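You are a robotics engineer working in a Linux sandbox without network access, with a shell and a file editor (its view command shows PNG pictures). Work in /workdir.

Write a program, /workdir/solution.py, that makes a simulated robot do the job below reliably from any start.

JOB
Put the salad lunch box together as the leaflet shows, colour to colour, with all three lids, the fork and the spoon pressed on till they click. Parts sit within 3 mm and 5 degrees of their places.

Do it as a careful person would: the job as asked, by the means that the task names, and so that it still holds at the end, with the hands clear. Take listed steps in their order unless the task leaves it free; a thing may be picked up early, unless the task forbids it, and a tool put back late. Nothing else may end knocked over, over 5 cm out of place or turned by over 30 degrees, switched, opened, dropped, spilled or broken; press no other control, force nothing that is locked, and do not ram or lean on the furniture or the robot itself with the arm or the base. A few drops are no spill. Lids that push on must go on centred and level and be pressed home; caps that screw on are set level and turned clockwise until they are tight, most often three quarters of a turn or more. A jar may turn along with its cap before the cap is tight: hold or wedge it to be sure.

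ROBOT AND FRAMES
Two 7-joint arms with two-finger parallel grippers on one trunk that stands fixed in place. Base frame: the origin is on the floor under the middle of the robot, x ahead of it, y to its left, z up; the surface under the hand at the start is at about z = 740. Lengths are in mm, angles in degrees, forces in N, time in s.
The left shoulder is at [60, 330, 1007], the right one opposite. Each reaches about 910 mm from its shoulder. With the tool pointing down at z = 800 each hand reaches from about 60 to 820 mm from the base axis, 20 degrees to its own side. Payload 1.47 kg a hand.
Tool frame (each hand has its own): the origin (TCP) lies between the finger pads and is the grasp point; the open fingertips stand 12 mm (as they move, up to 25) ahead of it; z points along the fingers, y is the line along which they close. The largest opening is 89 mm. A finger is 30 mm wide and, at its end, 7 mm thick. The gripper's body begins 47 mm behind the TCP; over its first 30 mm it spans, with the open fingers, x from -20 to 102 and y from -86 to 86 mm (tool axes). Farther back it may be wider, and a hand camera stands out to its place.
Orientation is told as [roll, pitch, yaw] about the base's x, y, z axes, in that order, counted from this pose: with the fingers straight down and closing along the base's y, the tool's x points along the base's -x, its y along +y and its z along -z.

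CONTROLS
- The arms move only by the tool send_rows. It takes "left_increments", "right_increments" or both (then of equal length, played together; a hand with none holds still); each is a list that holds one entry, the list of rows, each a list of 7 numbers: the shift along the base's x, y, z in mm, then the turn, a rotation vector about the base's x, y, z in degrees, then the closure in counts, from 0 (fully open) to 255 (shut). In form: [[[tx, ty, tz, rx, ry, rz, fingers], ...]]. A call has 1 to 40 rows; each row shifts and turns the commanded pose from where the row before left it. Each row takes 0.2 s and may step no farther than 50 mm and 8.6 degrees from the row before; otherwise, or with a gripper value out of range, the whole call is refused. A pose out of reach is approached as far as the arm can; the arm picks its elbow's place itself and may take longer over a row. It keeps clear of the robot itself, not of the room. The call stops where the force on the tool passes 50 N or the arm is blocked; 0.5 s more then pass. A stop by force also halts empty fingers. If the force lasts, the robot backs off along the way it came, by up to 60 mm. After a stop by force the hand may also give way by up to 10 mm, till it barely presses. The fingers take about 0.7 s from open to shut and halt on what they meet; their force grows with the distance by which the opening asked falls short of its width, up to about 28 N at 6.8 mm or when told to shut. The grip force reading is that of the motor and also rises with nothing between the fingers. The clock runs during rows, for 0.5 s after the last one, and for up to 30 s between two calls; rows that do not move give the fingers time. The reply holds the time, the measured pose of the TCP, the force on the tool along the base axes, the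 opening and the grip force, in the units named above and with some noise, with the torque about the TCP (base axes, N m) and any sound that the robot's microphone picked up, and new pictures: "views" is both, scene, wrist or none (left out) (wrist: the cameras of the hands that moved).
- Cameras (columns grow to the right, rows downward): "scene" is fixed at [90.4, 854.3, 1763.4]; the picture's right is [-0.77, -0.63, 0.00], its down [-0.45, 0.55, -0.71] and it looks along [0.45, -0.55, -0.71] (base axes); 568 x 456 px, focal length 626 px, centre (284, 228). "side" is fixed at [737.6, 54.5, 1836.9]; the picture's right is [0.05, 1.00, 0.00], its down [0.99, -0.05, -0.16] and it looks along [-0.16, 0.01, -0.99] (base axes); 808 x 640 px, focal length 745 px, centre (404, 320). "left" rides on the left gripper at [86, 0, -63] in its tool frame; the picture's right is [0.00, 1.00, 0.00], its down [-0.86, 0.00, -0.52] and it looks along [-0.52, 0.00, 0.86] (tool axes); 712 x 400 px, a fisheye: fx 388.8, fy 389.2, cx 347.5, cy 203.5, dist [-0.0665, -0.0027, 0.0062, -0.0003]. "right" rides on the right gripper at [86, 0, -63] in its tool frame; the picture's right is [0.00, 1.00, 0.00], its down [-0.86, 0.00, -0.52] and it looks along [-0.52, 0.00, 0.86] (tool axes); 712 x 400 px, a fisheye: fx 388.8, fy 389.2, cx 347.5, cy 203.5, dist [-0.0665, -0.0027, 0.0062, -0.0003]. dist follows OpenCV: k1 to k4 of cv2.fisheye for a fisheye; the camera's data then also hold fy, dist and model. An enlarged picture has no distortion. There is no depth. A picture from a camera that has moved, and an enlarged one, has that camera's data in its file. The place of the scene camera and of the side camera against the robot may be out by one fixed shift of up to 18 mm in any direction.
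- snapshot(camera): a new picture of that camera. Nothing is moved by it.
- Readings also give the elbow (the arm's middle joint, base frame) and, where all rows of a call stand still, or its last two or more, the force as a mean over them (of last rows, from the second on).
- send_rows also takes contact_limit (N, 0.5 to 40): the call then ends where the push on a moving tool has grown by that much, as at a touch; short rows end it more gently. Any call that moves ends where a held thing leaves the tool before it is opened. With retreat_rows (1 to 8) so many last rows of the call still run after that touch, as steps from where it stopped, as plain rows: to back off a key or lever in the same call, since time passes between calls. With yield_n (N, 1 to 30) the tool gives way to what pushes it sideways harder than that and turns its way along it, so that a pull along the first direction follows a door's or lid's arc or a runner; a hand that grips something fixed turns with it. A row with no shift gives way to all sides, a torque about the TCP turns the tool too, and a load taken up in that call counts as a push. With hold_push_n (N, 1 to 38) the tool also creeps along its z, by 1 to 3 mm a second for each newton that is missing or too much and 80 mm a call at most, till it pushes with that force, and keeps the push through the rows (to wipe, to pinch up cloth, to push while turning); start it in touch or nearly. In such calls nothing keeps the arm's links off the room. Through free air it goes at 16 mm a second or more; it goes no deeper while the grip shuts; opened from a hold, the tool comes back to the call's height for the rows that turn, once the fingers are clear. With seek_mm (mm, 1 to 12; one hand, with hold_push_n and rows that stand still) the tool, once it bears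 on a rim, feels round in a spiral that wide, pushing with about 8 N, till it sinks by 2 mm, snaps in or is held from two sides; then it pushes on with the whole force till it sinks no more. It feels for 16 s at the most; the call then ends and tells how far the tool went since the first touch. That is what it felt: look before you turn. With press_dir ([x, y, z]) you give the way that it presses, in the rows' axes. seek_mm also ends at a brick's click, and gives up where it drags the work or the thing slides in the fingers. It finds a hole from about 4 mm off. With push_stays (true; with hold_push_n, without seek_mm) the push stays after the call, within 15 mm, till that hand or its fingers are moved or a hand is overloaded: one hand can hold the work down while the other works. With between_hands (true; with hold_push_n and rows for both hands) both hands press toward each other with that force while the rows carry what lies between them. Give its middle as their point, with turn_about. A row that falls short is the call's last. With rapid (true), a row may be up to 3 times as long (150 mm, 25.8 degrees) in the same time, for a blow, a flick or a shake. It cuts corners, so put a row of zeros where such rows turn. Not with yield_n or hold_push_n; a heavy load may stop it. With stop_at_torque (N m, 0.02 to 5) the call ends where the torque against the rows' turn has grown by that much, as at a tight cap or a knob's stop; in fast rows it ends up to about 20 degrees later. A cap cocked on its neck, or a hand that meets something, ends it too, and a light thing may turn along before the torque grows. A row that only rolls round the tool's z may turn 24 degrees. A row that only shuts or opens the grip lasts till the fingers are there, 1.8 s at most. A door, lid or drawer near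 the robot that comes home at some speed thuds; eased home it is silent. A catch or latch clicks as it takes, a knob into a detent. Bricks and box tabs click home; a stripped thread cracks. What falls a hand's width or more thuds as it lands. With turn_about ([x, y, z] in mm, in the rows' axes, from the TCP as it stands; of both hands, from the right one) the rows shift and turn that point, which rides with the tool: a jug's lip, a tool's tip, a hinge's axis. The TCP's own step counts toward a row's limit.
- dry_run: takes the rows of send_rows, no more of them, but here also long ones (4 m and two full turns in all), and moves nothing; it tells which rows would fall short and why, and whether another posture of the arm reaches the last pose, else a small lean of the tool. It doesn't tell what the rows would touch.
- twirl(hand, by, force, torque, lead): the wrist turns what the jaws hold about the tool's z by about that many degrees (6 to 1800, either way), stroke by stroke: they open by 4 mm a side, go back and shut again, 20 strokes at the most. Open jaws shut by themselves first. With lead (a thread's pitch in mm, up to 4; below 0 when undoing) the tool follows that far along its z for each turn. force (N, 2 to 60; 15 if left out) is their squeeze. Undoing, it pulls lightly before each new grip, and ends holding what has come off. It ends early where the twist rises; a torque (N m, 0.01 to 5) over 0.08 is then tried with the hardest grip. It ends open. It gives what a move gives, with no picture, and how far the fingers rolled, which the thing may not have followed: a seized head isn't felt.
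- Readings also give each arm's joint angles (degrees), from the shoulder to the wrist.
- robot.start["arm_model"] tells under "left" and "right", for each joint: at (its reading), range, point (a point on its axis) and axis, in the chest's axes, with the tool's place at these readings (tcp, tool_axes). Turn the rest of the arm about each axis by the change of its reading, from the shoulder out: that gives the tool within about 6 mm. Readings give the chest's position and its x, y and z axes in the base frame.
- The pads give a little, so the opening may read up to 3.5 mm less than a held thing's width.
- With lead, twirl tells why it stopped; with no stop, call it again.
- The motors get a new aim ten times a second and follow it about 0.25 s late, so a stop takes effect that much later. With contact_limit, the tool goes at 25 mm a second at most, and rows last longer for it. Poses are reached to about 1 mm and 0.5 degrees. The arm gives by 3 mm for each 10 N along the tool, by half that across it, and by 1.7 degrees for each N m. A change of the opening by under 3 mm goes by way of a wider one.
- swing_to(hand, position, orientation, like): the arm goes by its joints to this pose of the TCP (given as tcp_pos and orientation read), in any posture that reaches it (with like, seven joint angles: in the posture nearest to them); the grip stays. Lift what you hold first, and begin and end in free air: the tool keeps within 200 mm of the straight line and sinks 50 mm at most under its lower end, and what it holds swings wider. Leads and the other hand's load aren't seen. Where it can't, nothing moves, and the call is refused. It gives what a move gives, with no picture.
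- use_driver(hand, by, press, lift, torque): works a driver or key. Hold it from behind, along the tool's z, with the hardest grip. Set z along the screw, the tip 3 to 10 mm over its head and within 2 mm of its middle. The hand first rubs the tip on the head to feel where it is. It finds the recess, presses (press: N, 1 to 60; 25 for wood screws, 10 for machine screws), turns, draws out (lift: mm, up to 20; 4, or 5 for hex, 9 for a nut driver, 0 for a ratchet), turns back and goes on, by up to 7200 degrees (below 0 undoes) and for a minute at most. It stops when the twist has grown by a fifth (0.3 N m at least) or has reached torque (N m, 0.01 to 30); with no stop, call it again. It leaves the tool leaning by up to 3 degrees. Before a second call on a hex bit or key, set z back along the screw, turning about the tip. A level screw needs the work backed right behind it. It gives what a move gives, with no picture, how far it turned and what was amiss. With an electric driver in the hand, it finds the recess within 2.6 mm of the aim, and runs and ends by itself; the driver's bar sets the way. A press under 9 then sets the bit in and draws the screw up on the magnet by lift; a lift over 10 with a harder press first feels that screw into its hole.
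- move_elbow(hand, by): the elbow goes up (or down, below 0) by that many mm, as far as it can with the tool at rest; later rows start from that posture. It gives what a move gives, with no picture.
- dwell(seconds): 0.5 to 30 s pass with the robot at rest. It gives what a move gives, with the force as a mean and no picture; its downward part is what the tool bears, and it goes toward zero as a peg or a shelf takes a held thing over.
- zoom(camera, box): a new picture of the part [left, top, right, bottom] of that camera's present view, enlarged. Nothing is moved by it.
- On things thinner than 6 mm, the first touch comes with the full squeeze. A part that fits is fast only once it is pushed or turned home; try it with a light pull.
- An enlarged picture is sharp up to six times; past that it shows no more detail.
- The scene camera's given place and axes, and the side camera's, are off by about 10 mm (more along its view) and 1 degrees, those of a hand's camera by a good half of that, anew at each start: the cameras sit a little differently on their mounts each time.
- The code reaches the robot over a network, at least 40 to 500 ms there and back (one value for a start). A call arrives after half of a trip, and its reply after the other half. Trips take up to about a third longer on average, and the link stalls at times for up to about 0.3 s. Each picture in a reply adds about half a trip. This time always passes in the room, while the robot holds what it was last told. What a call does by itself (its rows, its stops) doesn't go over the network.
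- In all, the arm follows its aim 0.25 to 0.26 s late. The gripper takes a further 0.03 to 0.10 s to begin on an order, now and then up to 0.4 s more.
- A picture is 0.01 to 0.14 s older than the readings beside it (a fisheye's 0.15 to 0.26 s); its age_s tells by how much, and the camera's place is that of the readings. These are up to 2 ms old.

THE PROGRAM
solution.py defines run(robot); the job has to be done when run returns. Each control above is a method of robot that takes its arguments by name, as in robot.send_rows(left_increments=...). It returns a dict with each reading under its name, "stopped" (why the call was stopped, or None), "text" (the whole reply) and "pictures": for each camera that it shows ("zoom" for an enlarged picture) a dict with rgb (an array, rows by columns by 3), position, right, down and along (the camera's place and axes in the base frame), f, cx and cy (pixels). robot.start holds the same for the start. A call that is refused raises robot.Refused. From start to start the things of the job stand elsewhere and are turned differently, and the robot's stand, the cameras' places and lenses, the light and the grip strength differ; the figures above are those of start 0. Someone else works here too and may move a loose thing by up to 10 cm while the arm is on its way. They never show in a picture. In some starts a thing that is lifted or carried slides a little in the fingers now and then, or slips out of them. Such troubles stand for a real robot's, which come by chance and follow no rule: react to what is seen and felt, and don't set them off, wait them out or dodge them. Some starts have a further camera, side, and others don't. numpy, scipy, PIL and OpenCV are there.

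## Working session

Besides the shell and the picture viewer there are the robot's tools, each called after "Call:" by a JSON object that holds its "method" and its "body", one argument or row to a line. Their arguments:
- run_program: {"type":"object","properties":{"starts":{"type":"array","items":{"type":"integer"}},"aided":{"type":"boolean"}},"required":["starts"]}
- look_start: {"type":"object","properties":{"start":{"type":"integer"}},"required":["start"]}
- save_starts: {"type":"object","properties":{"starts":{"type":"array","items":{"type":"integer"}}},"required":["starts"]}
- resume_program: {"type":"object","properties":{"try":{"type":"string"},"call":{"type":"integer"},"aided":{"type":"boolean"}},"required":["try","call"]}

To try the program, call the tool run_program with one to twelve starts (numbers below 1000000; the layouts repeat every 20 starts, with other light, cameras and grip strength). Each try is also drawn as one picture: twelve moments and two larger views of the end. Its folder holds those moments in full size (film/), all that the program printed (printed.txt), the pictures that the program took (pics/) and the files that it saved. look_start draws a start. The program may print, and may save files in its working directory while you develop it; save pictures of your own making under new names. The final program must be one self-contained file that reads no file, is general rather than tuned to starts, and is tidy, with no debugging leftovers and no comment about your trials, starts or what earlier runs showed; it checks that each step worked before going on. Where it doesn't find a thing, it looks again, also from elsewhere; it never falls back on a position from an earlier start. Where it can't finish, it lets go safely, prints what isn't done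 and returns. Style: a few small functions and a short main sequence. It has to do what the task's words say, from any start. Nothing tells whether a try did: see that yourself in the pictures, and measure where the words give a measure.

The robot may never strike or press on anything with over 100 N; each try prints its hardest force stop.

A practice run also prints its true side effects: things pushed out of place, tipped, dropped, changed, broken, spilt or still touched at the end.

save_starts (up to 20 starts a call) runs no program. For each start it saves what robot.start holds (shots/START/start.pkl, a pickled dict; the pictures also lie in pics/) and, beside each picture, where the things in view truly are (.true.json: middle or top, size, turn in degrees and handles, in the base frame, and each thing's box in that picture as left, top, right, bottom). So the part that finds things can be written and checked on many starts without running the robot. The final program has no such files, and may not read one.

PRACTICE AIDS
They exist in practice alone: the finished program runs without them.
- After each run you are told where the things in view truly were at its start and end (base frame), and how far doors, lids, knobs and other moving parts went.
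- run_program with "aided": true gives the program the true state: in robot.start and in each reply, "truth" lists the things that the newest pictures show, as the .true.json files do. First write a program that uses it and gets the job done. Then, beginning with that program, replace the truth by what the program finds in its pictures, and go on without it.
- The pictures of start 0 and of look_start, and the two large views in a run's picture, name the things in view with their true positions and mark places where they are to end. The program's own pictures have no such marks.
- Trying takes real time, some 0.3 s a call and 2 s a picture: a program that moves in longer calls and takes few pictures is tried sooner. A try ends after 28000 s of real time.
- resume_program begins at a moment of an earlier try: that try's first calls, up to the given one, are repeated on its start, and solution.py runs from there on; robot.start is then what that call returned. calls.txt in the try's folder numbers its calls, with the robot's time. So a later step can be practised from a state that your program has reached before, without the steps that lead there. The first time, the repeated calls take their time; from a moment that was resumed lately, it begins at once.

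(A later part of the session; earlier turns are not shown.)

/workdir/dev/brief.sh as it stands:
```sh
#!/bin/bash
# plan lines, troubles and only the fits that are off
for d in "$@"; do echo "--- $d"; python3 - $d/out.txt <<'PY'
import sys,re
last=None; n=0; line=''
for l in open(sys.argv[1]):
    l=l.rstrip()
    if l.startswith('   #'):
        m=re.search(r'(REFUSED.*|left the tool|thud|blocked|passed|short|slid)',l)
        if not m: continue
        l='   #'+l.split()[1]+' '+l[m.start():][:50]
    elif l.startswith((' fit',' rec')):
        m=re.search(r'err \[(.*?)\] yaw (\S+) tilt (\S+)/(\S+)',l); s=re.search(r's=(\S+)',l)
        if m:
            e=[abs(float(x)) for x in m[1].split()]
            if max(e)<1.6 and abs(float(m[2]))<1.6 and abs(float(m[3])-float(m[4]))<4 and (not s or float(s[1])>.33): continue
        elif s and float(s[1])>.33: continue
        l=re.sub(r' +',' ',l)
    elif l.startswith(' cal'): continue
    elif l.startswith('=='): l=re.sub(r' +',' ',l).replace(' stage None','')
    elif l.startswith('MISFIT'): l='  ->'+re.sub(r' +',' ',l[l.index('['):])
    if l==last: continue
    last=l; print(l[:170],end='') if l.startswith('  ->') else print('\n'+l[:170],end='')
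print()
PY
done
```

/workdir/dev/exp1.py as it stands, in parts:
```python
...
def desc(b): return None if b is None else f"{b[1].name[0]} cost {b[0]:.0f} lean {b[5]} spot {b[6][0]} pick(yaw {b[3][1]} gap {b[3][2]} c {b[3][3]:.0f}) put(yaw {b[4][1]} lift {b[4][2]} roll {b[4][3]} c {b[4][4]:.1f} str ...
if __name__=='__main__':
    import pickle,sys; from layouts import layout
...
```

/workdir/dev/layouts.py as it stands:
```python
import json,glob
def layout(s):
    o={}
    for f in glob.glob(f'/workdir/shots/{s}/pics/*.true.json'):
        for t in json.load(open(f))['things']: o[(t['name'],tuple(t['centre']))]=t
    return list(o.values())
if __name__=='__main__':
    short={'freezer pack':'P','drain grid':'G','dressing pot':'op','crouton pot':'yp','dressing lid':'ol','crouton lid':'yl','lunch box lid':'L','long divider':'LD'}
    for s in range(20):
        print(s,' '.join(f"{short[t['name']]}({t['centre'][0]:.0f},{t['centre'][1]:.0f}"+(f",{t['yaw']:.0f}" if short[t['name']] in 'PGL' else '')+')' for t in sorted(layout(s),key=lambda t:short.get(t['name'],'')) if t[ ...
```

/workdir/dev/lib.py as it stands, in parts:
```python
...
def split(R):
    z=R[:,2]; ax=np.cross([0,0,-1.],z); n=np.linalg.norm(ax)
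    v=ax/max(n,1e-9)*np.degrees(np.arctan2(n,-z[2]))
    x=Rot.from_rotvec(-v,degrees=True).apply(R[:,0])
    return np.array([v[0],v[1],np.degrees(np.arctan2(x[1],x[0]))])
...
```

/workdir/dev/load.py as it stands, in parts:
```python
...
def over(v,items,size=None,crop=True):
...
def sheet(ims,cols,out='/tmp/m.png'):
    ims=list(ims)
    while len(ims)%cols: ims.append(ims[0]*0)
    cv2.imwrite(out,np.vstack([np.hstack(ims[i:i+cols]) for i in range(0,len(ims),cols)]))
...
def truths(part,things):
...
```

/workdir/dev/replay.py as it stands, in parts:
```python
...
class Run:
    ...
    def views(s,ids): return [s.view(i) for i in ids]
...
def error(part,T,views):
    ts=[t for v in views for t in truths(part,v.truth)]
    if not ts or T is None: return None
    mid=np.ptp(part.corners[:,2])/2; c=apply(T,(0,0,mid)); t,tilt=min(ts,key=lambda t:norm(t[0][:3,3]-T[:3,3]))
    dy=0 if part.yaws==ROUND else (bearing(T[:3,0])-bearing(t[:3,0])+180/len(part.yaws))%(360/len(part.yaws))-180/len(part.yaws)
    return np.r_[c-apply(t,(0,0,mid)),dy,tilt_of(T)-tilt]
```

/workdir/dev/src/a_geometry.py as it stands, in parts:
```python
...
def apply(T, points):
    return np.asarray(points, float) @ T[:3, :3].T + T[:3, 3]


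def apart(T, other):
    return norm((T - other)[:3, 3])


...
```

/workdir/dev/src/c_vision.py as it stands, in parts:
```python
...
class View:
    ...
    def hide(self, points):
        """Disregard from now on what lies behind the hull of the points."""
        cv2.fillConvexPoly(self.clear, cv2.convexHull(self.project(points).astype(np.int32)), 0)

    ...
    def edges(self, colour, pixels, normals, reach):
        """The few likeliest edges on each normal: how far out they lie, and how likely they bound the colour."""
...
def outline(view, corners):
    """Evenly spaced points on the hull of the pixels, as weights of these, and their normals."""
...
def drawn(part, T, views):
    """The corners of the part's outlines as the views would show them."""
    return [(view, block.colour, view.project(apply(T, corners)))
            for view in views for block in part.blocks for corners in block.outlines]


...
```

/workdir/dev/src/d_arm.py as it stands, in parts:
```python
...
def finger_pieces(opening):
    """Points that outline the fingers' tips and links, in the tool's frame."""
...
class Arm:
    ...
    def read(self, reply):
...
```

```bash
cd /workdir/dev; ./brief.sh ../runs/014_start{2,6,29} | cut -c1-150
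```

```text
--- ../runs/014_start2

 rec0 tub [672. 119. 756. 0. 0. 1.] err [-4.6 7.2 3.9] yaw 0.7 tilt 0.5/0 1.2s
== freezer pack left cost 26 lean 0 put [ 4. 10. 0. 180.] 0.6s
 fit18 freezer pack v[31] s=0.49 d=[-0. -0. 0.2 0. 0.1 0. ] err [-0. 2. -0.4] yaw 0.5 tilt 10.1/10
 fit19 freezer pack v[32, 33, 34] s=0.60 d=[ 0.1 0.4 -1.2 -0.5 -0. 0.3] err [-0.7 0.9 -1.6] yaw 0.4 tilt 0.5/0  ->[ 0.5 -1.2 0.4] False
== freezer pack left cost 26 lean 0 put [ 8. -5. 0. 180.] 1.0s
 fit27 freezer pack v[43, 44, 45] s=0.60 d=[-0.5 0.1 -1.4 -0.4 0.5 -0.4] err [-0.2 0.5 -1.8] yaw 0.6 tilt 0.7/0  ->[ 0.4 -1.4 0.4] False
== drain grid left cost 6 lean 0 put [ 0. 0. 0. 180.] 0.0s  ->[0.5 0.8 0.3] False
== crouton pot left cost 7 lean 10 put [ 0. 0. 0. -45.] 0.1s  ->[0.9 0.4 0. ] False
== dressing pot left cost 4 lean 0 put [ 0. 0. 0. -45.] 0.1s  ->[1. 0.8 0. ] False
== crouton lid left cost 11 lean 10 put [ 0. 0. 0. -45.] 0.1s  ->[ 1.1 -0.2 0. ] True
== dressing lid left cost 6 lean 0 put [ 0. 0. 0. -45.] 0.3s  ->[1. 0.1 0. ] True
== long divider right cost 10 lean 20 put [0. 0. 0. 0.] 0.0s
 fit70 long divider v[104] s=0.58 d=[-0.8 1.2 0. 0.3 -0. -0.1] err [-0.9 2.4 -0.6] yaw -0.0 tilt 0.3/3
 fit71 long divider v[105] s=0.55 d=[ 0.4 0.5 -0.1 0.3 0. -0. ] err [-0.5 2.7 -0.7] yaw -0.1 tilt 0.6/3
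 fit74 long divider v[108] s=0.50 d=[-0.8 -0.5 -2.6 -0.6 2.1 -0.5] err [-0.5 -0.2 -2.2] yaw -0.1 tilt 2.1/1  ->[0.6 0.5 0.1] False
 rec77 short divider [662. 477. 752. 5. 0. 90.] err [-2.6 -0.1 -0.4] yaw -0.0 tilt 5.4/0 0.1s
== short divider left cost 19 lean 20 put [ 0. 0. 0. 180.] 0.0s
 fit82 short divider v[119] s=0.63 d=[ 3. -0.3 -1.4 -0.4 -2.1 -0.2] err [ 0.5 -1.7 -0.8] yaw 0.1 tilt 2.0/1  ->[1. 0.4 0.4] False
== box lid right cost 20 lean 30 put [0. 0. 0. 0.] 0.0s
 fit89 tub v[128, 129] s=0.23 d=[-0.2 -0.2 -0. -0. 0. 0. ] err [-0.1 0.1 -0.4] yaw 0.5 tilt 0.0/0
the tub is no longer where it was
== box lid right cost 20 lean 30 put [0. 0. 0. 0.] 0.0s
 fit94 tub v[135, 136] s=0.22 d=[-0.3 -0.2 0. -0. 0. -0. ] err [-0.3 0.2 -0.4] yaw 0.5 tilt 0.0/0
the tub is no longer where it was
== box lid right cost 20 lean 30 put [0. 0. 0. 0.] 0.1s
 fit99 tub v[142, 143] s=0.23 d=[-0. -0.2 0. -0. 0. 0. ] err [ 0. 0.2 -0.4] yaw 0.5 tilt 0.0/0
the tub is no longer where it was
== box lid right cost 20 lean 30 put [0. 0. 0. 0.] 0.0s
 fit104 tub v[149, 150] s=0.22 d=[-0.2 -0.3 -0. -0. 0. -0. ] err [-0.1 0.1 -0.4] yaw 0.5 tilt 0.0/0
the tub is no longer where it was
== box lid right cost 20 lean 30 put [0. 0. 0. 0.] 0.0s
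 fit109 tub v[156, 157] s=0.23 d=[-0.1 -0.4 -0. -0. 0. -0. ] err [-0.1 -0. -0.4] yaw 0.5 tilt 0.0/0
the tub is no longer where it was
== box lid right cost 20 lean 30 put [0. 0. 0. 0.] 0.0s
 fit114 tub v[163, 164] s=0.22 d=[-0.2 -0.2 -0. -0. 0. 0. ] err [-0.2 0.2 -0.4] yaw 0.5 tilt 0.0/0
the tub is no longer where it was
== box lid right cost 20 lean 30 put [0. 0. 0. 0.] 0.0s
 fit119 tub v[170, 171] s=0.22 d=[-0.1 -0.3 -0. -0. 0. -0. ] err [-0. 0.1 -0.4] yaw 0.5 tilt 0.0/0
the tub is no longer where it was
== box lid right cost 20 lean 30 put [0. 0. 0. 0.] 0.0s
 fit124 tub v[177, 178] s=0.22 d=[-0.1 -0.1 0. -0. 0. 0. ] err [-0. 0.2 -0.4] yaw 0.5 tilt 0.0/0
the tub is no longer where it was
Stopped: the box lid is not in its place. Not done: box lid, spoon, fork
--- ../runs/014_start6

 rec0 tub [729. 111. 744. 0. -0. 0.] err [ 2. -1.1 -8.2] yaw 0.1 tilt 0.6/0 1.0s
 rec12 fork [529. 150. 759. -4. 1. -90.] err [ 0. 0.6 -1. ] yaw 0.1 tilt 4.5/0 0.3s
== freezer pack left cost 28 lean 10 put [ 4. 10. 0. 180.] 0.3s
 fit19 freezer pack v[32, 33, 34] s=0.58 d=[-1. 1.1 -1.1 -0. -0.6 0.2] err [ 0.2 0.1 -1.7] yaw 0.2 tilt 0.6/0  ->[ 1.5 -1.1 0.2] False
== freezer pack left cost 20 lean 10 put [ 5. -5. 0. 180.] 0.7s
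 fit22 freezer pack v[38] s=0.33 d=[-0.4 0.1 -0.2 -0. 0.1 -0.2] err [ 0.6 0.1 -0.5] yaw -0.2 tilt 0.1/0
 fit27 freezer pack v[43, 44, 45] s=0.56 d=[ 0.2 -1.4 -1. 1.4 -0.6 -0.1] err [ 0.8 0.2 -1.6] yaw -0.1 tilt 1.5/0  ->[ 1.6 -1. 0. ] False
== drain grid left cost 11 lean 0 put [ 0. 0. 0. 180.] 0.0s  ->[0.7 0.5 0. ] False
== crouton pot left cost 13 lean 20 put [ 0. 0. 0. -45.] 0.0s  ->[0.2 0.5 0. ] False
== dressing pot left cost 8 lean 0 put [ 0. 0. 0. -45.] 0.2s  ->[0.9 0.4 0. ] False
== crouton lid left cost 28 lean 20 put [ 0. 0. 0. -45.] 0.2s  ->[0.2 0.4 0. ] True
== dressing lid left cost 11 lean 0 put [ 0. 0. 0. -45.] 0.5s  ->[0.5 0.5 0. ] True
== long divider right cost 17 lean 30 put [0. 0. 0. 0.] 0.0s  ->[0.7 0.6 0. ] False
 rec77 short divider [720. 477. 752. -3. -0. 90.] err [ 1.8 -0.1 -0.4] yaw -0.0 tilt 3.3/0 0.2s
== short divider left cost 26 lean 30 put [ 0. 0. 0. 180.] 0.0s  ->[1.6 0.4 0. ] False
== box lid right cost 7 lean 0 put [0. 0. 0. 0.] stage [ 409. -238.] 0.1s
   #517 thud | stopped in row 8 (right hand): the held thi
the box lid is not in the hand
== box lid right cost 7 lean 0 put [0. 0. 0. 0.] stage [ 409. -238.] 0.1s
== box lid right cost 38 lean 50 put [0. 0. 0. 0.] 0.0s
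 fit95 tub v[138, 139] s=0.24 d=[-0.2 -0.2 0. 0. -0. -0. ] err [-0.3 0.2 -0.6] yaw 0.1 tilt 0.0/0
the tub is no longer where it was
== box lid right cost 38 lean 50 put [0. 0. 0. 0.] 0.0s
 fit100 tub v[145, 146] s=0.24 d=[-0.2 -0.2 0. 0. -0. -0. ] err [-0.2 0.2 -0.6] yaw 0.1 tilt 0.0/0
the tub is no longer where it was
== box lid right cost 38 lean 50 put [0. 0. 0. 0.] 0.0s
   #644 left the tool; the commanded pose is now the measu
the box lid is not in the hand
== box lid right cost 38 lean 50 put [0. 0. 0. 0.] 0.0s
 fit108 tub v[157, 158] s=0.23 d=[-0.1 -0.3 0. 0. 0. 0. ] err [-0.1 0.2 -0.6] yaw 0.2 tilt 0.0/0
the tub is no longer where it was
== box lid right cost 38 lean 50 put [0. 0. 0. 0.] 0.0s
 fit113 tub v[164, 165] s=0.23 d=[-0.1 -0.2 0. 0. -0. -0. ] err [-0.1 0.3 -0.6] yaw 0.1 tilt 0.0/0
the tub is no longer where it was
== box lid right cost 38 lean 50 put [0. 0. 0. 0.] 0.0s
 fit118 tub v[171, 172] s=0.22 d=[ 0.2 -0.5 0. 0. 0. 0. ] err [ 0.1 -0.1 -0.6] yaw 0.1 tilt 0.0/0
the tub is no longer where it was
Stopped: the box lid is not in its place. Not done: box lid, spoon, fork
--- ../runs/014_start29

 rec0 tub [726. 8. 749. -0. 0. 0.] err [-1.3 -3.7 -3.4] yaw 0.3 tilt 0.5/0 1.2s
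 rec12 fork [528. 49. 758. -2. -0. -90.] err [-0.6 0.2 -2.2] yaw 0.1 tilt 1.9/0 0.6s
== freezer pack left cost 23 lean 10 put [ 4. 10. 0. 180.] 0.2s
 fit18 freezer pack v[31] s=0.44 d=[ 0.2 -0.1 -0.7 -0. -0.8 0.1] err [ 0.4 0.4 -1.6] yaw 0.1 tilt 10.3/10
 fit19 freezer pack v[32, 33, 34] s=0.57 d=[-1.1 0.6 -1.6 -0.7 -0.6 -0.2] err [ 0. -0.4 -1.9] yaw -0.1 tilt 0.9/0  ->[ 1.5 -1.6 0.2] False
== freezer pack left cost 35 lean 10 put [ 5. -5. 0. 180.] 1.1s
 fit27 freezer pack v[43, 44, 45] s=0.49 d=[-0.5 -0.5 -1.3 0.4 -0.2 -0.3] err [-0.5 0.5 -1.7] yaw -0.3 tilt 0.4/0  ->[ 0.8 -1.3 0.3] False
== drain grid left cost 16 lean 20 put [ 0. 0. 0. 180.] 0.0s  ->[0.8 0.9 0. ] False
== crouton pot right cost 18 lean 20 put [ 0. 0. 0. 45.] 0.1s  ->[0.9 0.5 0. ] False
== dressing pot left cost 12 lean 20 put [ 0. 0. 0. -30.] 0.1s  ->[0.8 0.9 0. ] False
== crouton lid right cost 27 lean 20 put [ 0. 0. 0. 45.] 0.1s  ->[0.9 0. 0. ] True
== dressing lid left cost 20 lean 10 put [ 0. 0. 0. -45.] 0.2s  ->[0.9 0.5 0. ] True
== long divider right cost 10 lean 20 put [0. 0. 0. 0.] 0.0s
 fit70 long divider v[104] s=0.57 d=[-0.1 0.7 -0. 0.1 -0. 0.1] err [-0.3 2.1 0. ] yaw 0.2 tilt 0.1/3
 fit71 long divider v[105] s=0.45 d=[ 0.7 -0.2 -0. -0. 0. 0. ] err [ 0.3 1.9 -0. ] yaw 0.2 tilt 0.0/3
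 fit72 long divider v[106, 107] s=0.33 d=[ 2. 0.1 -0.1 -0.2 -0.2 0.2] err [ 2.2 0.7 -0.5] yaw 0.7 tilt 0.3/2
 fit74 long divider v[108] s=0.51 d=[-1.9 1. 1.7 0.4 3.1 -0.5] err [1.7 0.8 1.3] yaw -0.3 tilt 2.9/1  ->[0.7 0.7 0.1] False
== short divider left cost 36 lean 40 put [ 0. 0. 0. 180.] 0.0s
   #481 left the tool; the commanded pose is now the measu
the short divider is not in the hand
== short divider left cost 36 lean 40 put [ 0. 0. 0. 180.] 0.0s
 fit81 short divider v[120] s=0.54 d=[ 0.1 -1.2 -0.1 0. -0. -0.1] err [ 3.7 0.5 -0.2] yaw -0.1 tilt 0.0/9
 fit82 short divider v[121] s=0.52 d=[-0.3 0.3 0. -0. -0. 0.3] err [ 3.4 0.2 -0.2] yaw 0.1 tilt 0.0/9
 fit83 short divider v[122, 123] s=0.45 d=[-2. -0. -0.2 0.2 0.4 -0.3] err [-0.8 2.3 0.2] yaw 0.0 tilt 0.6/0
 fit86 short divider v[125, 126] s=0.50 d=[-1.9 0.2 -0.5 0.1 -0.6 -0.2] err [-0. 3.8 -1. ] yaw -0.2 tilt 0.8/1
 fit88 short divider v[127] s=0.49 d=[ 1.6 -0.1 0. 0. 0.7 0.1] err [-0.2 2.4 -0.4] yaw -0.6 tilt 0.6/0
 fit89 short divider v[128, 129] s=0.46 d=[ 0.4 0.1 -0.2 0.1 -0.2 -0.1] err [-0.2 4. -0.5] yaw -0.7 tilt 0.5/0
 fit92 short divider v[131, 132] s=0.48 d=[-0.1 0. 0. 0. -0.1 -0. ] err [-0.3 3.7 -0.2] yaw -0.7 tilt 0.1/1
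 fit94 short divider v[133] s=0.53 d=[ 1.7 -0.1 -0.1 0. 0.8 0.2] err [-0.4 1.8 -1. ] yaw -0.5 tilt 1.1/1
 fit95 short divider v[134, 135] s=0.48 d=[ 0.6 0.1 0.3 0. -0. 0. ] err [ 0.4 3.6 -0.6] yaw -0.7 tilt 0.2/1
 fit97 short divider v[136] s=0.54 d=[ 0.9 -0.2 0.1 0. 0.8 0.2] err [ 0.4 2.3 -0.4] yaw -0.5 tilt 0.8/1
the short divider does not go in
 rec98 short divider None 0.1s
 rec99 short divider None 0.7s
the short divider is not to be seen
 rec100 short divider None 0.1s
 rec101 short divider None 0.5s
the short divider is not to be seen
 rec102 short divider None 0.1s
 rec103 short divider [ 845. -123. 754. -17. -0. 90.] err [ 84.7 -504.5 25.7] yaw -1.7 tilt 16.8/90 0.5s
 rec104 short divider None 0.6s
the short divider is not to be seen
 rec105 short divider None 0.5s
 rec106 short divider None 0.4s
the short divider is not to be seen
 rec107 short divider None 0.4s
 rec108 short divider None 0.4s
the short divider is not to be seen
 rec109 short divider None 0.6s
 rec110 short divider None 0.4s
the short divider is not to be seen
Stopped: the short divider is not in its place. Not done: short divider, box lid, spoon, fork
```

```bash
cd /workdir/dev; cat > slides.py <<'E'
exec(open('/workdir/dev/replay.py').read())
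for n in sys.argv[1:]:
    r=Run(n); print(n)
    class V: pass
    for k,f in enumerate(r.rec['fits']):
        if f['T'] is not None and tuple(f['spread'])==(3, 0.3, 3, 0.3, 3, 0.3) and len(f['views'])==2:
            vs=[]
            for i in f['views']:
                v=V(); v.truth=r.rec['views'][i]['truth']; vs.append(v)
            p=PARTS[f['name']]; print('  ',k,f['name'][:13].ljust(13),'prior',error(p,f['T'],vs).round(1),'fit',error(p,f['F'],vs).round(1))
E
python3 slides.py 014_start{2,6,25,29,31,39} | sed 's/  */ /g'
```

```text
014_start2
 16 freezer pack prior [-0.4 1.1 -0.6 0.3 -0.4] fit [-0.2 1.5 -0.8 0.4 -0.5]
 24 freezer pack prior [-0.1 1.1 -0.1 -0. 0. ] fit [ 0.1 1. -0.4 0.1 0.1]
 32 drain grid prior [ 0.2 -0.6 0.1 0.1 -0.5] fit [ 0. -0.3 -0. 0.1 -0.1]
 40 crouton pot prior [0.1 0.3 0.3 0. 0.1] fit [ 0.1 0.2 -0.1 0. 0.5]
 48 dressing pot prior [-0.5 0.2 0.2 0. -0.9] fit [-0.3 0.1 0.2 0. -0.5]
 56 crouton lid prior [-0.4 0.4 -0.2 0. 0.1] fit [-0.5 0.7 0. 0. 0.2]
 64 dressing lid prior [ 0.1 -0.3 -0.1 0. -0.7] fit [-0.2 -0.1 -0.2 0. -0.3]
 72 long divider prior [-0.4 0.5 -1.1 0.6 -0.8] fit [-0.5 0.8 -0.4 0.7 -0.7]
 80 short divider prior [ 0.5 -0.8 -0.5 -0.3 0.3] fit [ 0.7 0.7 0.2 -0.2 1.1]
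 88 box lid prior [-0.1 -0.8 0.2 0.3 0.3] fit [-0.5 -0.5 -0.2 0.3 0.4]
 93 box lid prior [-0.3 -0.1 -0.9 0.3 0.2] fit [-0.5 -0.1 0.5 0.3 0.3]
 98 box lid prior [-0.2 -0.3 -0.5 0.1 0.2] fit [-0.7 -0.1 -0.2 0. 0.1]
 103 box lid prior [-0.3 -0.3 0.3 0.3 0.2] fit [-0.8 0. 0.4 0.3 0.3]
 108 box lid prior [-0.3 -0.7 -1.2 -0.5 0.3] fit [-0.5 -0.2 -0.4 -0.4 1.1]
 113 box lid prior [ 0.4 -0.1 -1. 0.5 0.1] fit [0.2 0.2 0.5 0.5 0.2]
 118 box lid prior [ 0.3 -0.8 -0.3 0.5 0.3] fit [-0.2 -0.4 0.2 0.4 0.3]
 123 box lid prior [-0. -1.3 -0.5 0.3 0.3] fit [-0.4 -0.8 -0.2 0.2 0.2]
014_start6
 16 freezer pack prior [ 0.2 0.6 -1.1 -0.7 -0. ] fit [ 0.5 1.3 -1.1 -0.3 -0. ]
 24 freezer pack prior [-0.2 0.2 1.4 0.1 -0.7] fit [-0.3 0.9 -1.1 -0. -0.3]
 32 drain grid prior [-0.3 0.3 -0.7 -0. 0.1] fit [-0.2 0.5 -0.5 0. 0.2]
 40 crouton pot prior [-0.3 0.3 -0.3 0. 0.2] fit [-0.1 0.3 -0.2 0. 0.1]
 48 dressing pot prior [-0.4 -0.1 0. 0. -0.6] fit [-0.3 0.1 0.2 0. -0.5]
 56 crouton lid prior [ 0.2 -1. 0.3 0. -0.5] fit [-0. -0.6 -0.1 0. -0.8]
 64 dressing lid prior [ 0.2 0.3 -1. 0. -1. ] fit [ 0.2 0.5 -0.6 0. -0.8]
 72 long divider prior [-0.2 -0.8 -0.9 0.2 -0.7] fit [ 0.7 -0.4 -0.3 0.3 -0.7]
 80 short divider prior [-0.1 1.5 5. 0.2 -1.9] fit [ 0.1 0. 0.2 0.5 -0.5]
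 94 box lid prior [0. 0.2 2.4 0.1 0.1] fit [0.1 0.1 0.9 0.1 0.8]
 99 box lid prior [-0.4 0.8 -0.8 0. 0.1] fit [-0.3 0.7 -0.3 -0.1 0.2]
 107 box lid prior [-0.7 0.6 -0.7 0.1 0. ] fit [-0.6 0.5 -0.1 0.3 0.1]
 112 box lid prior [ 0.5 -0.1 -0.7 0.1 0.1] fit [ 0.5 -0. -0.4 0.3 0.4]
 117 box lid prior [ 0.1 0.5 -0.4 0.1 0.1] fit [0.1 0.5 0. 0.1 0.2]
014_start25
 16 freezer pack prior [ 0.4 0.6 -1.1 0.1 0.2] fit [ 0.1 -0.1 -0.4 -0. 0.2]
014_start29
 16 freezer pack prior [-0.1 1.5 -0.5 0.5 0.1] fit [-0.1 1.3 -0.9 0.5 0.1]
 24 freezer pack prior [-0. 0.7 3.7 0.4 -1.2] fit [-0.5 1. -0.3 0.1 0.1]
 32 drain grid prior [-0.1 0.3 1. 0.3 0.3] fit [-0.2 -0.3 1. 0.4 0.4]
 40 crouton pot prior [-0.2 -0.1 0.7 0. 0.1] fit [-0.2 0.1 0.7 0. 0.1]
 48 dressing pot prior [-0.8 -0.2 -0. 0. -1. ] fit [-0.3 -0.5 0. 0. -0.8]
 56 crouton lid prior [0. 0.4 0.9 0. 0.2] fit [-0.2 0.5 0.7 0. 0.3]
 64 dressing lid prior [-0.1 0.6 0. 0. -1.7] fit [-0.3 0.6 -0.5 0. -1.1]
 72 long divider prior [ 0.3 0.5 -0.4 0.6 -1.9] fit [ 2.2 0.7 -0.5 0.7 -1.7]
 83 short divider prior [-0.7 0.5 0.4 0.4 0.2] fit [-0.8 2.3 0.2 0. 0.6]
 86 short divider prior [-0.2 1.6 -0.5 0. -0.8] fit [-0. 3.8 -1. -0.2 -0.2]
 89 short divider prior [-0.3 4.3 -0.3 -0.7 0.4] fit [-0.2 4. -0.5 -0.7 0.5]
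 92 short divider prior [-0.3 3.6 -0.2 -0.6 -0.9] fit [-0.3 3.7 -0.2 -0.7 -0.9]
 95 short divider prior [ 0.3 4.2 -1. -0.7 -0.8] fit [ 0.4 3.6 -0.6 -0.7 -0.8]
014_start31
 16 freezer pack prior [ 0.6 0.6 -1.3 -0.3 -0.2] fit [ 0.5 0.8 -0.9 -0.3 -0.1]
014_start39
 16 freezer pack prior [-0. 0.8 -1.2 -0.1 0.1] fit [ 0.1 1.9 -1.2 -0. 0.1]
```

```bash
cd /workdir/dev; cat > bench.py <<'E'
"""bench.py runs [names] : refit the recorded fits with the present sources"""
exec(open('/workdir/dev/replay.py').read())
import collections,os
exec(os.environ.get('X',''))
OLD={(8, 8, 8, 7, 7, 7):'ANYHOW',(5, 5, 0.01, 0.01, 0.01, 2):'ON_THE_BOARD',(4, 4, 0.3, 0.3, 0.3, 3):'WHERE_IT_LAY',(3, 3, 3, 2, 2, 2):'IN_ITS_PLACE',(3, 0.3, 3, 0.3, 3, 0.3):'IN_THE_HAND'}
res=collections.defaultdict(list)
for n in sys.argv[1].split(','):
    r=Run(n if '_' in n else '014_start'+n); held=None; cnt=collections.Counter()
    for k,f in enumerate(r.rec['fits']):
        if f['T'] is None: continue
        kind=f.get('kind') or OLD[tuple(f['spread'])]; p=PARTS[f['name']]; key=(f['name'],kind,len(f['views']))
        if kind=='IN_THE_HAND': held=(p,f['F'],f['views'])
        if len(sys.argv)>2 and not any(a in f['name']+kind for a in sys.argv[2].split(',')): continue
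        r.cache={}; vs=r.views(f['views'])
        if kind=='ON_THE_BOARD' and held and held[2]==f['views']:
            key=(f['name'],kind,held[0].name)
            for q in finger_pieces(vs[0].opening): vs[1].hide(apply(vs[0].tool,q))
            for v in vs: v.hide(apply(held[1],held[0].blocks[0].corners))
        if kind=='IN_THE_HAND' and len(vs)==2 and os.environ.get('HIDE'):
            for q in finger_pieces(vs[0].opening): vs[1].hide(apply(vs[0].tool,q))
        F,s=fit(p,f['T'],vs,globals()[kind]); e=error(p,F,vs); e0=error(p,f['T'],vs)
        if e is None or abs(e0[:3]).max()>20: continue
        e[:3]=F[:3,:3].T@e[:3]
        res[key].append(np.r_[e,s])
        if os.environ.get('V'): print(n,k,key,e.round(1),round(s,2))
for key in sorted(res,key=str):
    a=np.array(res[key]); print(f"{key[0][:13]:13s} {key[1][:9]} {str(key[2])[:8]:8s} n={len(a):2d} mean",a[:,:3].mean(0).round(1),'rms',np.sqrt((a[:,:5]**2).mean(0)).round(1),'max',abs(a[:,:5]).max(0).round(1),'s',a[:,5].min().round(2))
E
time python3 bench.py 2,6,25,29,31,39 | sed 's/  */ /g'
```

```text
box lid IN_THE_HA 2 n=13 mean [-0. -0.3 -0.1] rms [0.4 0.5 0.4 0.3 0.5] max [0.7 0.9 0.7 0.6 1.1] s 0.32
box lid WHERE_IT_ 1 n=32 mean [ 0.3 -0.1 -1. ] rms [0.6 0.5 1. 0.3 0.1] max [1.2 0.8 1.3 0.5 0.2] s 0.43
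crouton lid IN_ITS_PL 3 n= 3 mean [-0.2 0.1 -0.4] rms [0.4 0.3 0.4 0. 0.4] max [0.7 0.5 0.4 0. 0.5] s 0.68
crouton lid IN_THE_HA 1 n= 3 mean [-0.3 0.1 -0.4] rms [0.6 0.1 0.5 0. 0.3] max [0.9 0.1 0.6 0. 0.5] s 0.52
crouton lid IN_THE_HA 2 n= 3 mean [-0.1 0.1 0. ] rms [0.6 0.3 0.2 0. 0.5] max [0.9 0.5 0.2 0. 0.7] s 0.5
crouton lid WHERE_IT_ 1 n= 6 mean [ 0.1 -0. 0.3] rms [0.4 0.3 0.5 0. 0.3] max [0.8 0.4 0.7 0. 0.4] s 0.58
crouton pot IN_ITS_PL 3 n= 3 mean [ 0.1 0.1 -0.1] rms [0.5 0.5 0.1 0. 0.3] max [0.7 0.7 0.2 0. 0.4] s 0.68
crouton pot IN_THE_HA 1 n= 3 mean [0.1 0.5 0.5] rms [0.2 0.5 0.7 0. 0.1] max [0.3 0.6 0.9 0. 0.2] s 0.55
crouton pot IN_THE_HA 2 n= 3 mean [-0. 0.1 0.1] rms [0.1 0.2 0.3 0. 0.3] max [0.1 0.2 0.5 0. 0.5] s 0.44
crouton pot WHERE_IT_ 1 n= 6 mean [ 0.1 -0. 0.1] rms [0.2 0.1 0.3 0. 0.2] max [0.4 0.1 0.4 0. 0.2] s 0.57
drain grid IN_ITS_PL 3 n= 3 mean [0.1 0.4 0.1] rms [0.2 0.4 0.3 0.2 0.2] max [0.3 0.6 0.4 0.3 0.3] s 0.73
drain grid IN_THE_HA 1 n= 3 mean [ 0.1 -0. 0.3] rms [0.5 0.2 0.6 0.2 0.3] max [0.7 0.2 0.8 0.3 0.5] s 0.69
drain grid IN_THE_HA 2 n= 3 mean [ 0.2 -0.2 0.1] rms [0.5 0.2 0.5 0.2 0.3] max [0.5 0.3 0.6 0.4 0.5] s 0.62
drain grid WHERE_IT_ 1 n= 6 mean [ 0.1 -0. -0.2] rms [0.2 0.1 0.4 0.3 0.1] max [0.3 0.2 0.7 0.5 0.2] s 0.72
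dressing lid IN_ITS_PL 3 n= 3 mean [-0. 0.2 -0.5] rms [0.5 0.5 0.5 0. 0.5] max [0.6 0.8 0.5 0. 0.6] s 0.63
dressing lid IN_THE_HA 1 n= 3 mean [-0.2 0.2 -0.3] rms [0.3 0.3 0.5 0. 0.3] max [0.3 0.5 0.6 0. 0.4] s 0.45
dressing lid IN_THE_HA 2 n= 3 mean [-0.2 0.2 -0.4] rms [0.2 0.3 0.4 0. 1. ] max [0.3 0.5 0.5 0. 1.5] s 0.44
dressing lid WHERE_IT_ 1 n= 6 mean [-0.1 -0.1 0.1] rms [0.3 0.4 0.2 0. 0.6] max [0.6 0.9 0.3 0. 0.9] s 0.61
dressing pot IN_ITS_PL 3 n= 3 mean [-0.2 0.3 0. ] rms [0.5 0.4 0.1 0. 0.2] max [0.7 0.6 0.1 0. 0.3] s 0.67
dressing pot IN_THE_HA 1 n= 3 mean [ 0.2 -0.3 0.9] rms [0.6 0.5 0.9 0. 0.6] max [0.9 0.6 1.1 0. 0.9] s 0.48
dressing pot IN_THE_HA 2 n= 3 mean [-0. -0.4 0.1] rms [0.4 0.4 0.1 0. 0.6] max [0.6 0.6 0.2 0. 0.9] s 0.41
dressing pot WHERE_IT_ 1 n= 6 mean [-0.2 0.1 -0.3] rms [0.3 0.3 0.5 0. 0.2] max [0.6 0.7 0.9 0. 0.3] s 0.55
freezer pack IN_ITS_PL 3 n= 9 mean [ 0.1 0. -1.8] rms [0.4 0.5 1.8 0.4 1.2] max [0.7 0.9 2.2 0.6 1.7] s 0.5
freezer pack IN_THE_HA 1 n= 9 mean [-0.5 0.1 -1. ] rms [1.3 0.3 1.3 0.3 0.2] max [2.2 0.7 2. 0.5 0.3] s 0.37
freezer pack IN_THE_HA 2 n= 9 mean [-1. -0.2 -0.8] rms [1.1 0.3 0.9 0.3 0.2] max [2.2 0.4 1.3 0.7 0.5] s 0.36
freezer pack WHERE_IT_ 1 n=18 mean [-0.3 -0.1 -0.8] rms [0.6 0.3 0.8 0.2 0.3] max [1.1 0.8 1.3 0.4 0.6] s 0.31
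long divider IN_ITS_PL 3 n= 3 mean [ 0.1 0.2 -0.6] rms [0.5 0.3 0.7 0.2 0.3] max [0.7 0.4 0.8 0.3 0.4] s 0.46
long divider IN_THE_HA 1 n= 3 mean [ 0.6 0.2 -0.8] rms [1. 0.5 1.6 0.2 1.3] max [1.6 0.8 2.3 0.3 1.9] s 0.45
long divider IN_THE_HA 2 n= 3 mean [ 0.3 0.4 -0.5] rms [0.4 0.7 0.5 0.5 1.2] max [0.6 0.9 0.7 0.7 1.9] s 0.33
long divider WHERE_IT_ 1 n= 6 mean [-0. 1.3 -0.4] rms [0.5 2.1 0.5 0.1 3. ] max [0.8 3. 0.7 0.2 3.3] s 0.44
short divider IN_ITS_PL 3 n= 2 mean [ 1.3 0.1 -0.6] rms [1.3 0.3 0.9 0.1 0.2] max [1.4 0.4 1.2 0.1 0.3] s 0.52
short divider IN_THE_HA 1 n= 7 mean [-0.6 -0. -0.8] rms [1.5 0.3 0.9 0.5 0.6] max [2.6 0.5 1.7 0.7 0.9] s 0.49
short divider IN_THE_HA 2 n= 7 mean [-2.7 -0.2 -0.4] rms [3.2 0.5 0.5 0.5 0.7] max [4.4 0.8 0.9 0.7 1. ] s 0.45
short divider WHERE_IT_ 1 n= 8 mean [ 0.2 -0.9 -0.4] rms [0.4 1.9 0.4 0.1 4.5] max [0.7 3.8 0.6 0.1 9. ] s 0.52
tub ON_THE_BO box lid n=13 mean [-0.3 0.4 -0.5] rms [0.3 0.4 0.5 0.4 0. ] max [0.6 0.7 0.6 0.5 0. ] s 0.22
tub ON_THE_BO crouton n= 3 mean [-0. 0.1 -0.4] rms [0.3 0.3 0.4 0.1 0. ] max [0.4 0.5 0.6 0.1 0. ] s 0.38
tub ON_THE_BO crouton n= 3 mean [-0.1 -0.2 -0.4] rms [0.3 0.2 0.4 0.1 0. ] max [0.4 0.4 0.6 0.1 0. ] s 0.4
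tub ON_THE_BO drain gr n= 3 mean [-0.1 -0.3 -0.4] rms [0.3 0.3 0.4 0. 0. ] max [0.4 0.3 0.6 0. 0. ] s 0.42
tub ON_THE_BO dressing n= 3 mean [ 0. 0.3 -0.4] rms [0.5 0.3 0.4 0.4 0. ] max [0.6 0.4 0.6 0.5 0. ] s 0.35
tub ON_THE_BO dressing n= 3 mean [-0.1 -0.2 -0.4] rms [0.3 0.2 0.4 0.1 0. ] max [0.4 0.2 0.6 0.1 0. ] s 0.43
tub ON_THE_BO freezer n= 9 mean [-0.1 -0.2 -0.4] rms [0.3 0.3 0.4 0.1 0. ] max [0.4 0.6 0.6 0.2 0. ] s 0.44
tub ON_THE_BO long div n= 3 mean [ 0.2 0.2 -0.4] rms [0.4 0.3 0.4 0.4 0. ] max [0.6 0.5 0.6 0.5 0. ] s 0.47
tub ON_THE_BO short di n= 7 mean [-0.1 -0.1 -0.4] rms [0.1 0.3 0.4 0.3 0. ] max [0.2 0.4 0.6 0.4 0. ] s 0.34
tub ON_THE_BO 3 n=29 mean [ 0. 0.1 -0.4] rms [0.3 0.3 0.4 0.2 0. ] max [0.8 0.6 0.6 0.5 0. ] s 0.38
real	1m17.814s
user	1m37.867s
sys	0m1.553s
```

```bash
cd /workdir/dev; cat > t1.py <<'E'
exec(open('/workdir/dev/replay.py').read())
ims=[]
for n,k in (('014_start29',83),('014_start6',80),('014_start29',72)):
    r=Run(n); f=r.rec['fits'][k]; p=PARTS[f['name']]
    for v in r.views(f['views']+[f['views'][-1]+1]):
        T=truths(p,v.truth)
        ims.append(over(v,[(p,T[0][0] if T else f['F'])],500))
sheet(ims,3)
E
python3 t1.py
```

```text
(no output)
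```

View /tmp/m.png

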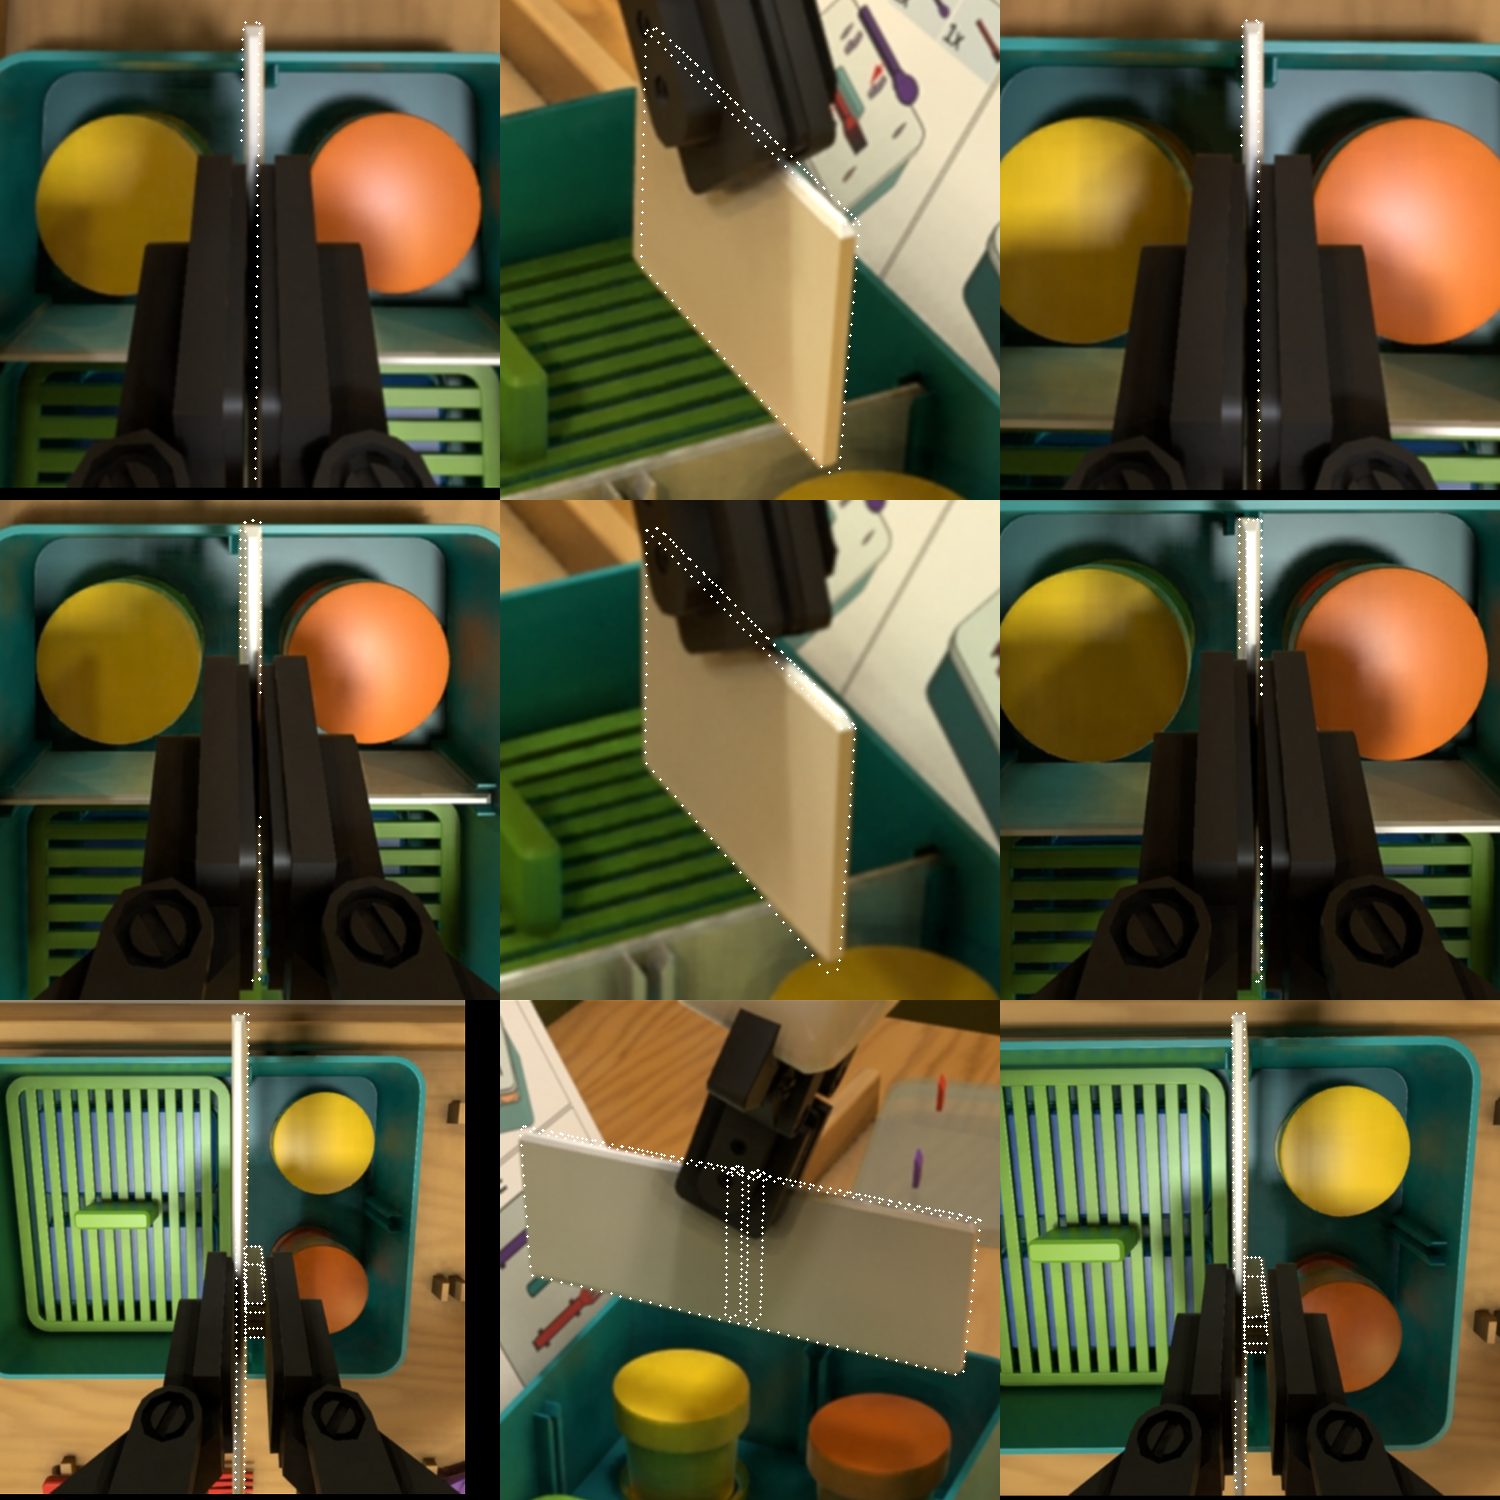

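```bash
cd /workdir/dev; r(){ echo "== $X $HIDE"; python3 bench.py 2,6,29 dividerIN_THE_H | sed 's/  */ /g'; }; r; export HIDE=1; r; export X="COLOURS['pale']=[(15,70,0,0.7)]"; r; export X="IN_THE_HAND=(1,0.3,3,0.3,1.5,0.3)"; r; export X="PARTS['short divider'].blocks[0]=Block('pale',77,3,0,upright(0,52,0.8))"; r
```

```text
==  
long divider IN_THE_HA 1 n= 3 mean [ 0.6 0.2 -0.8] rms [1. 0.5 1.6 0.2 1.3] max [1.6 0.8 2.3 0.3 1.9] s 0.45
long divider IN_THE_HA 2 n= 3 mean [ 0.3 0.4 -0.5] rms [0.4 0.7 0.5 0.5 1.2] max [0.6 0.9 0.7 0.7 1.9] s 0.33
short divider IN_THE_HA 1 n= 7 mean [-0.6 -0. -0.8] rms [1.5 0.3 0.9 0.5 0.6] max [2.6 0.5 1.7 0.7 0.9] s 0.49
short divider IN_THE_HA 2 n= 7 mean [-2.7 -0.2 -0.4] rms [3.2 0.5 0.5 0.5 0.7] max [4.4 0.8 0.9 0.7 1. ] s 0.45
==  1
long divider IN_THE_HA 1 n= 3 mean [ 0.6 0.2 -0.8] rms [1. 0.5 1.6 0.2 1.3] max [1.6 0.8 2.3 0.3 1.9] s 0.45
long divider IN_THE_HA 2 n= 3 mean [-0. 0.4 -0.5] rms [0.5 0.7 0.5 0.6 1.2] max [0.6 0.9 0.7 0.7 1.8] s 0.38
short divider IN_THE_HA 1 n= 7 mean [-0.6 -0. -0.8] rms [1.5 0.3 0.9 0.5 0.6] max [2.6 0.5 1.7 0.7 0.9] s 0.49
short divider IN_THE_HA 2 n= 7 mean [-2.7 -0.2 -0.3] rms [3.2 0.4 0.5 0.5 0.7] max [4.2 0.7 0.9 0.7 1. ] s 0.55
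== COLOURS['pale']=[(15,70,0,0.7)] 1
long divider IN_THE_HA 1 n= 3 mean [ 0.3 0.3 -1.6] rms [0.8 0.5 2.1 0.2 1.2] max [1.3 0.8 2.9 0.3 1.5] s 0.45
long divider IN_THE_HA 2 n= 3 mean [ 0.3 0.3 -0.5] rms [0.4 0.7 0.5 0.6 1.1] max [0.6 0.9 0.7 0.7 1.7] s 0.38
short divider IN_THE_HA 1 n= 7 mean [-0.9 -0.1 -1. ] rms [1.6 0.3 1.4 0.6 0.7] max [2.6 0.5 3.1 0.8 1.4] s 0.49
short divider IN_THE_HA 2 n= 7 mean [-1.9 -0.2 -0.3] rms [2.6 0.4 0.6 0.5 0.7] max [3.8 0.7 0.9 0.7 1.1] s 0.54
== IN_THE_HAND=(1,0.3,3,0.3,1.5,0.3) 1
long divider IN_THE_HA 1 n= 3 mean [ 0.9 0.2 -1.5] rms [1.4 0.4 1.9 0.2 0.5] max [2.3 0.7 3.1 0.3 0.7] s 0.45
long divider IN_THE_HA 2 n= 3 mean [-0. 0.4 -0.5] rms [0.4 0.7 0.5 0.6 1.2] max [0.6 0.9 0.7 0.7 1.8] s 0.37
short divider IN_THE_HA 1 n= 7 mean [-2.5 -0. -1. ] rms [3.2 0.3 1.1 0.5 0.5] max [4.6 0.5 2. 0.6 0.8] s 0.48
short divider IN_THE_HA 2 n= 7 mean [-1.8 -0.2 -0.4] rms [2.5 0.5 0.5 0.5 0.7] max [4. 0.7 0.8 0.7 1. ] s 0.53
== PARTS['short divider'].blocks[0]=Block('pale',77,3,0,upright(0,52,0.8)) 1
long divider IN_THE_HA 1 n= 3 mean [ 0.6 0.2 -0.8] rms [1. 0.5 1.6 0.2 1.3] max [1.6 0.8 2.3 0.3 1.9] s 0.45
long divider IN_THE_HA 2 n= 3 mean [-0. 0.4 -0.5] rms [0.5 0.7 0.5 0.6 1.2] max [0.6 0.9 0.7 0.7 1.8] s 0.38
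short divider IN_THE_HA 1 n= 7 mean [0.1 0.2 1.6] rms [0.8 0.4 2.4 0.4 0.8] max [1.3 0.6 2.8 0.6 1.4] s 0.62
short divider IN_THE_HA 2 n= 7 mean [-2.3 -0. -0.4] rms [3.1 0.4 0.8 0.6 0.7] max [4.3 0.8 1.2 0.8 1. ] s 0.58
```

```bash
cd /workdir/dev; python3 - <<'E'
from layouts import *
for t in layout(0): print({k:t[k] for k in t if k not in ('box',)})
E
```

```text
{'name': 'freezer pack', 'centre': [752.0, 282.0, 761.0], 'size': [104.0, 50.0, 18.0], 'yaw': 0.0, 'tilt': 0, 'foot_top_z': [752.0, 770.0]}
{'name': 'freezer pack', 'centre': [735.0, 384.0, 761.0], 'size': [104.0, 50.0, 18.0], 'yaw': -160.0, 'tilt': 0, 'foot_top_z': [752.0, 770.0]}
{'name': 'drain grid', 'centre': [557.0, 412.0, 765.0], 'size': [124.0, 151.0, 27.0], 'yaw': 34.0, 'tilt': 0, 'foot_top_z': [752.0, 779.0]}
{'name': 'long divider', 'centre': [729.0, -50.0, 778.0], 'size': [9.0, 153.0, 52.0], 'yaw': -90.0, 'tilt': 3, 'foot_top_z': [752.0, 804.0]}
{'name': 'short divider', 'centre': [717.0, 477.0, 778.0], 'size': [3.0, 78.0, 52.0], 'yaw': 0.0, 'tilt': 0, 'foot_top_z': [752.0, 804.0]}
{'name': 'dressing pot', 'centre': [447.0, 238.0, 762.0], 'size': [44.0, 44.0, 44.0], 'yaw': -23.0, 'tilt': 0, 'foot_top_z': [740.0, 784.0]}
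{'name': 'crouton pot', 'centre': [602.0, 228.0, 774.0], 'size': [44.0, 44.0, 44.0], 'yaw': 104.0, 'tilt': 0, 'foot_top_z': [752.0, 796.0]}
{'name': 'dressing lid', 'centre': [429.0, 72.0, 747.0], 'size': [51.0, 51.0, 14.0], 'yaw': 62.0, 'tilt': 0, 'foot_top_z': [740.0, 754.0]}
{'name': 'crouton lid', 'centre': [461.0, -18.0, 747.0], 'size': [51.0, 51.0, 14.0], 'yaw': 59.0, 'tilt': 0, 'foot_top_z': [740.0, 754.0]}
{'name': 'lunch box lid', 'centre': [667.0, -286.0, 767.0], 'size': [227.0, 167.0, 31.0], 'yaw': 152.0, 'tilt': 0, 'foot_top_z': [752.0, 783.0]}
{'name': 'lunch fork', 'centre': [529.0, 149.0, 764.0], 'size': [145.0, 22.0, 8.0], 'yaw': -90.0, 'tilt': 0, 'foot_top_z': [760.0, 768.0]}
{'name': 'lunch spoon', 'centre': [529.0, -31.0, 764.0], 'size': [145.0, 31.0, 8.0], 'yaw': -90.0, 'tilt': 0, 'foot_top_z': [760.0, 768.0]}
```

```bash
cd /workdir/dev; cat > t2.py <<'E'
exec(open('/workdir/dev/replay.py').read())
import os; exec(os.environ.get('X',''))
def detail(v,p,T,size=700):
    P=[];H=[]
    for _,c,q in drawn(p,T,[v]):
        w,n=outline(v,q)
        if not len(w): continue
        o,l=v.edges(c,w@q,n,5); h=(l*np.exp(-(o/1.5)**2)).max(1); P.append(w@q); H.append(h)
    P=np.vstack(P);H=np.concatenate(H)
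    im=np.ascontiguousarray(np.clip(v.rgb[...,::-1]*1.2,0,255).astype(np.uint8))
    h=min(im.shape[0],max(np.ptp(P,axis=0))+40); lo=(P.min(0)+P.max(0))/2-h/2; k=size/h
    im=cv2.warpAffine(im,np.array([[k,0,-lo[0]*k],[0,k,-lo[1]*k]]),(size,)*2,flags=cv2.INTER_CUBIC)
    for q,g in zip((P-lo)*k,H): cv2.circle(im,(int(round(q[0])),int(round(q[1]))),2,(0,int(255*min(1,g*1.3)),int(255*(1-g))),-1)
    print(v.id,len(H),H.sum().round(1),'zoom',round(k,1),'f',v.f)
    return im
if __name__=='__main__':
  ims=[]
  r=Run(sys.argv[1]); f=r.rec['fits'][int(sys.argv[2])]; p=PARTS[f['name']]; vs=r.views(f['views'])
  if len(vs)==2:
    for q in finger_pieces(vs[0].opening): vs[1].hide(apply(vs[0].tool,q))
  T=min(truths(p,vs[0].truth),key=lambda t:apart(t[0],f['F']))[0]
  for X in (fit(p,f['T'],vs,f['spread'])[0],fit(p,T,vs,np.array(f['spread'])*0+.3)[0]):
    print(error(p,X,vs)); ims+=[detail(v,p,X,600) for v in vs]
  sheet(ims,len(vs))
E
python3 t2.py 014_start29 86
```

```text
[-0.29  3.57 -0.99 -0.29 -0.17]
125 108 59.7 zoom 1.8 f 531.2
126 87 62.2 zoom 2.5 f 1416.6
[-0.39 -0.2  -0.49 -0.02 -0.93]
125 120 65.6 zoom 1.7 f 531.2
126 91 44.9 zoom 2.6 f 1416.6
```

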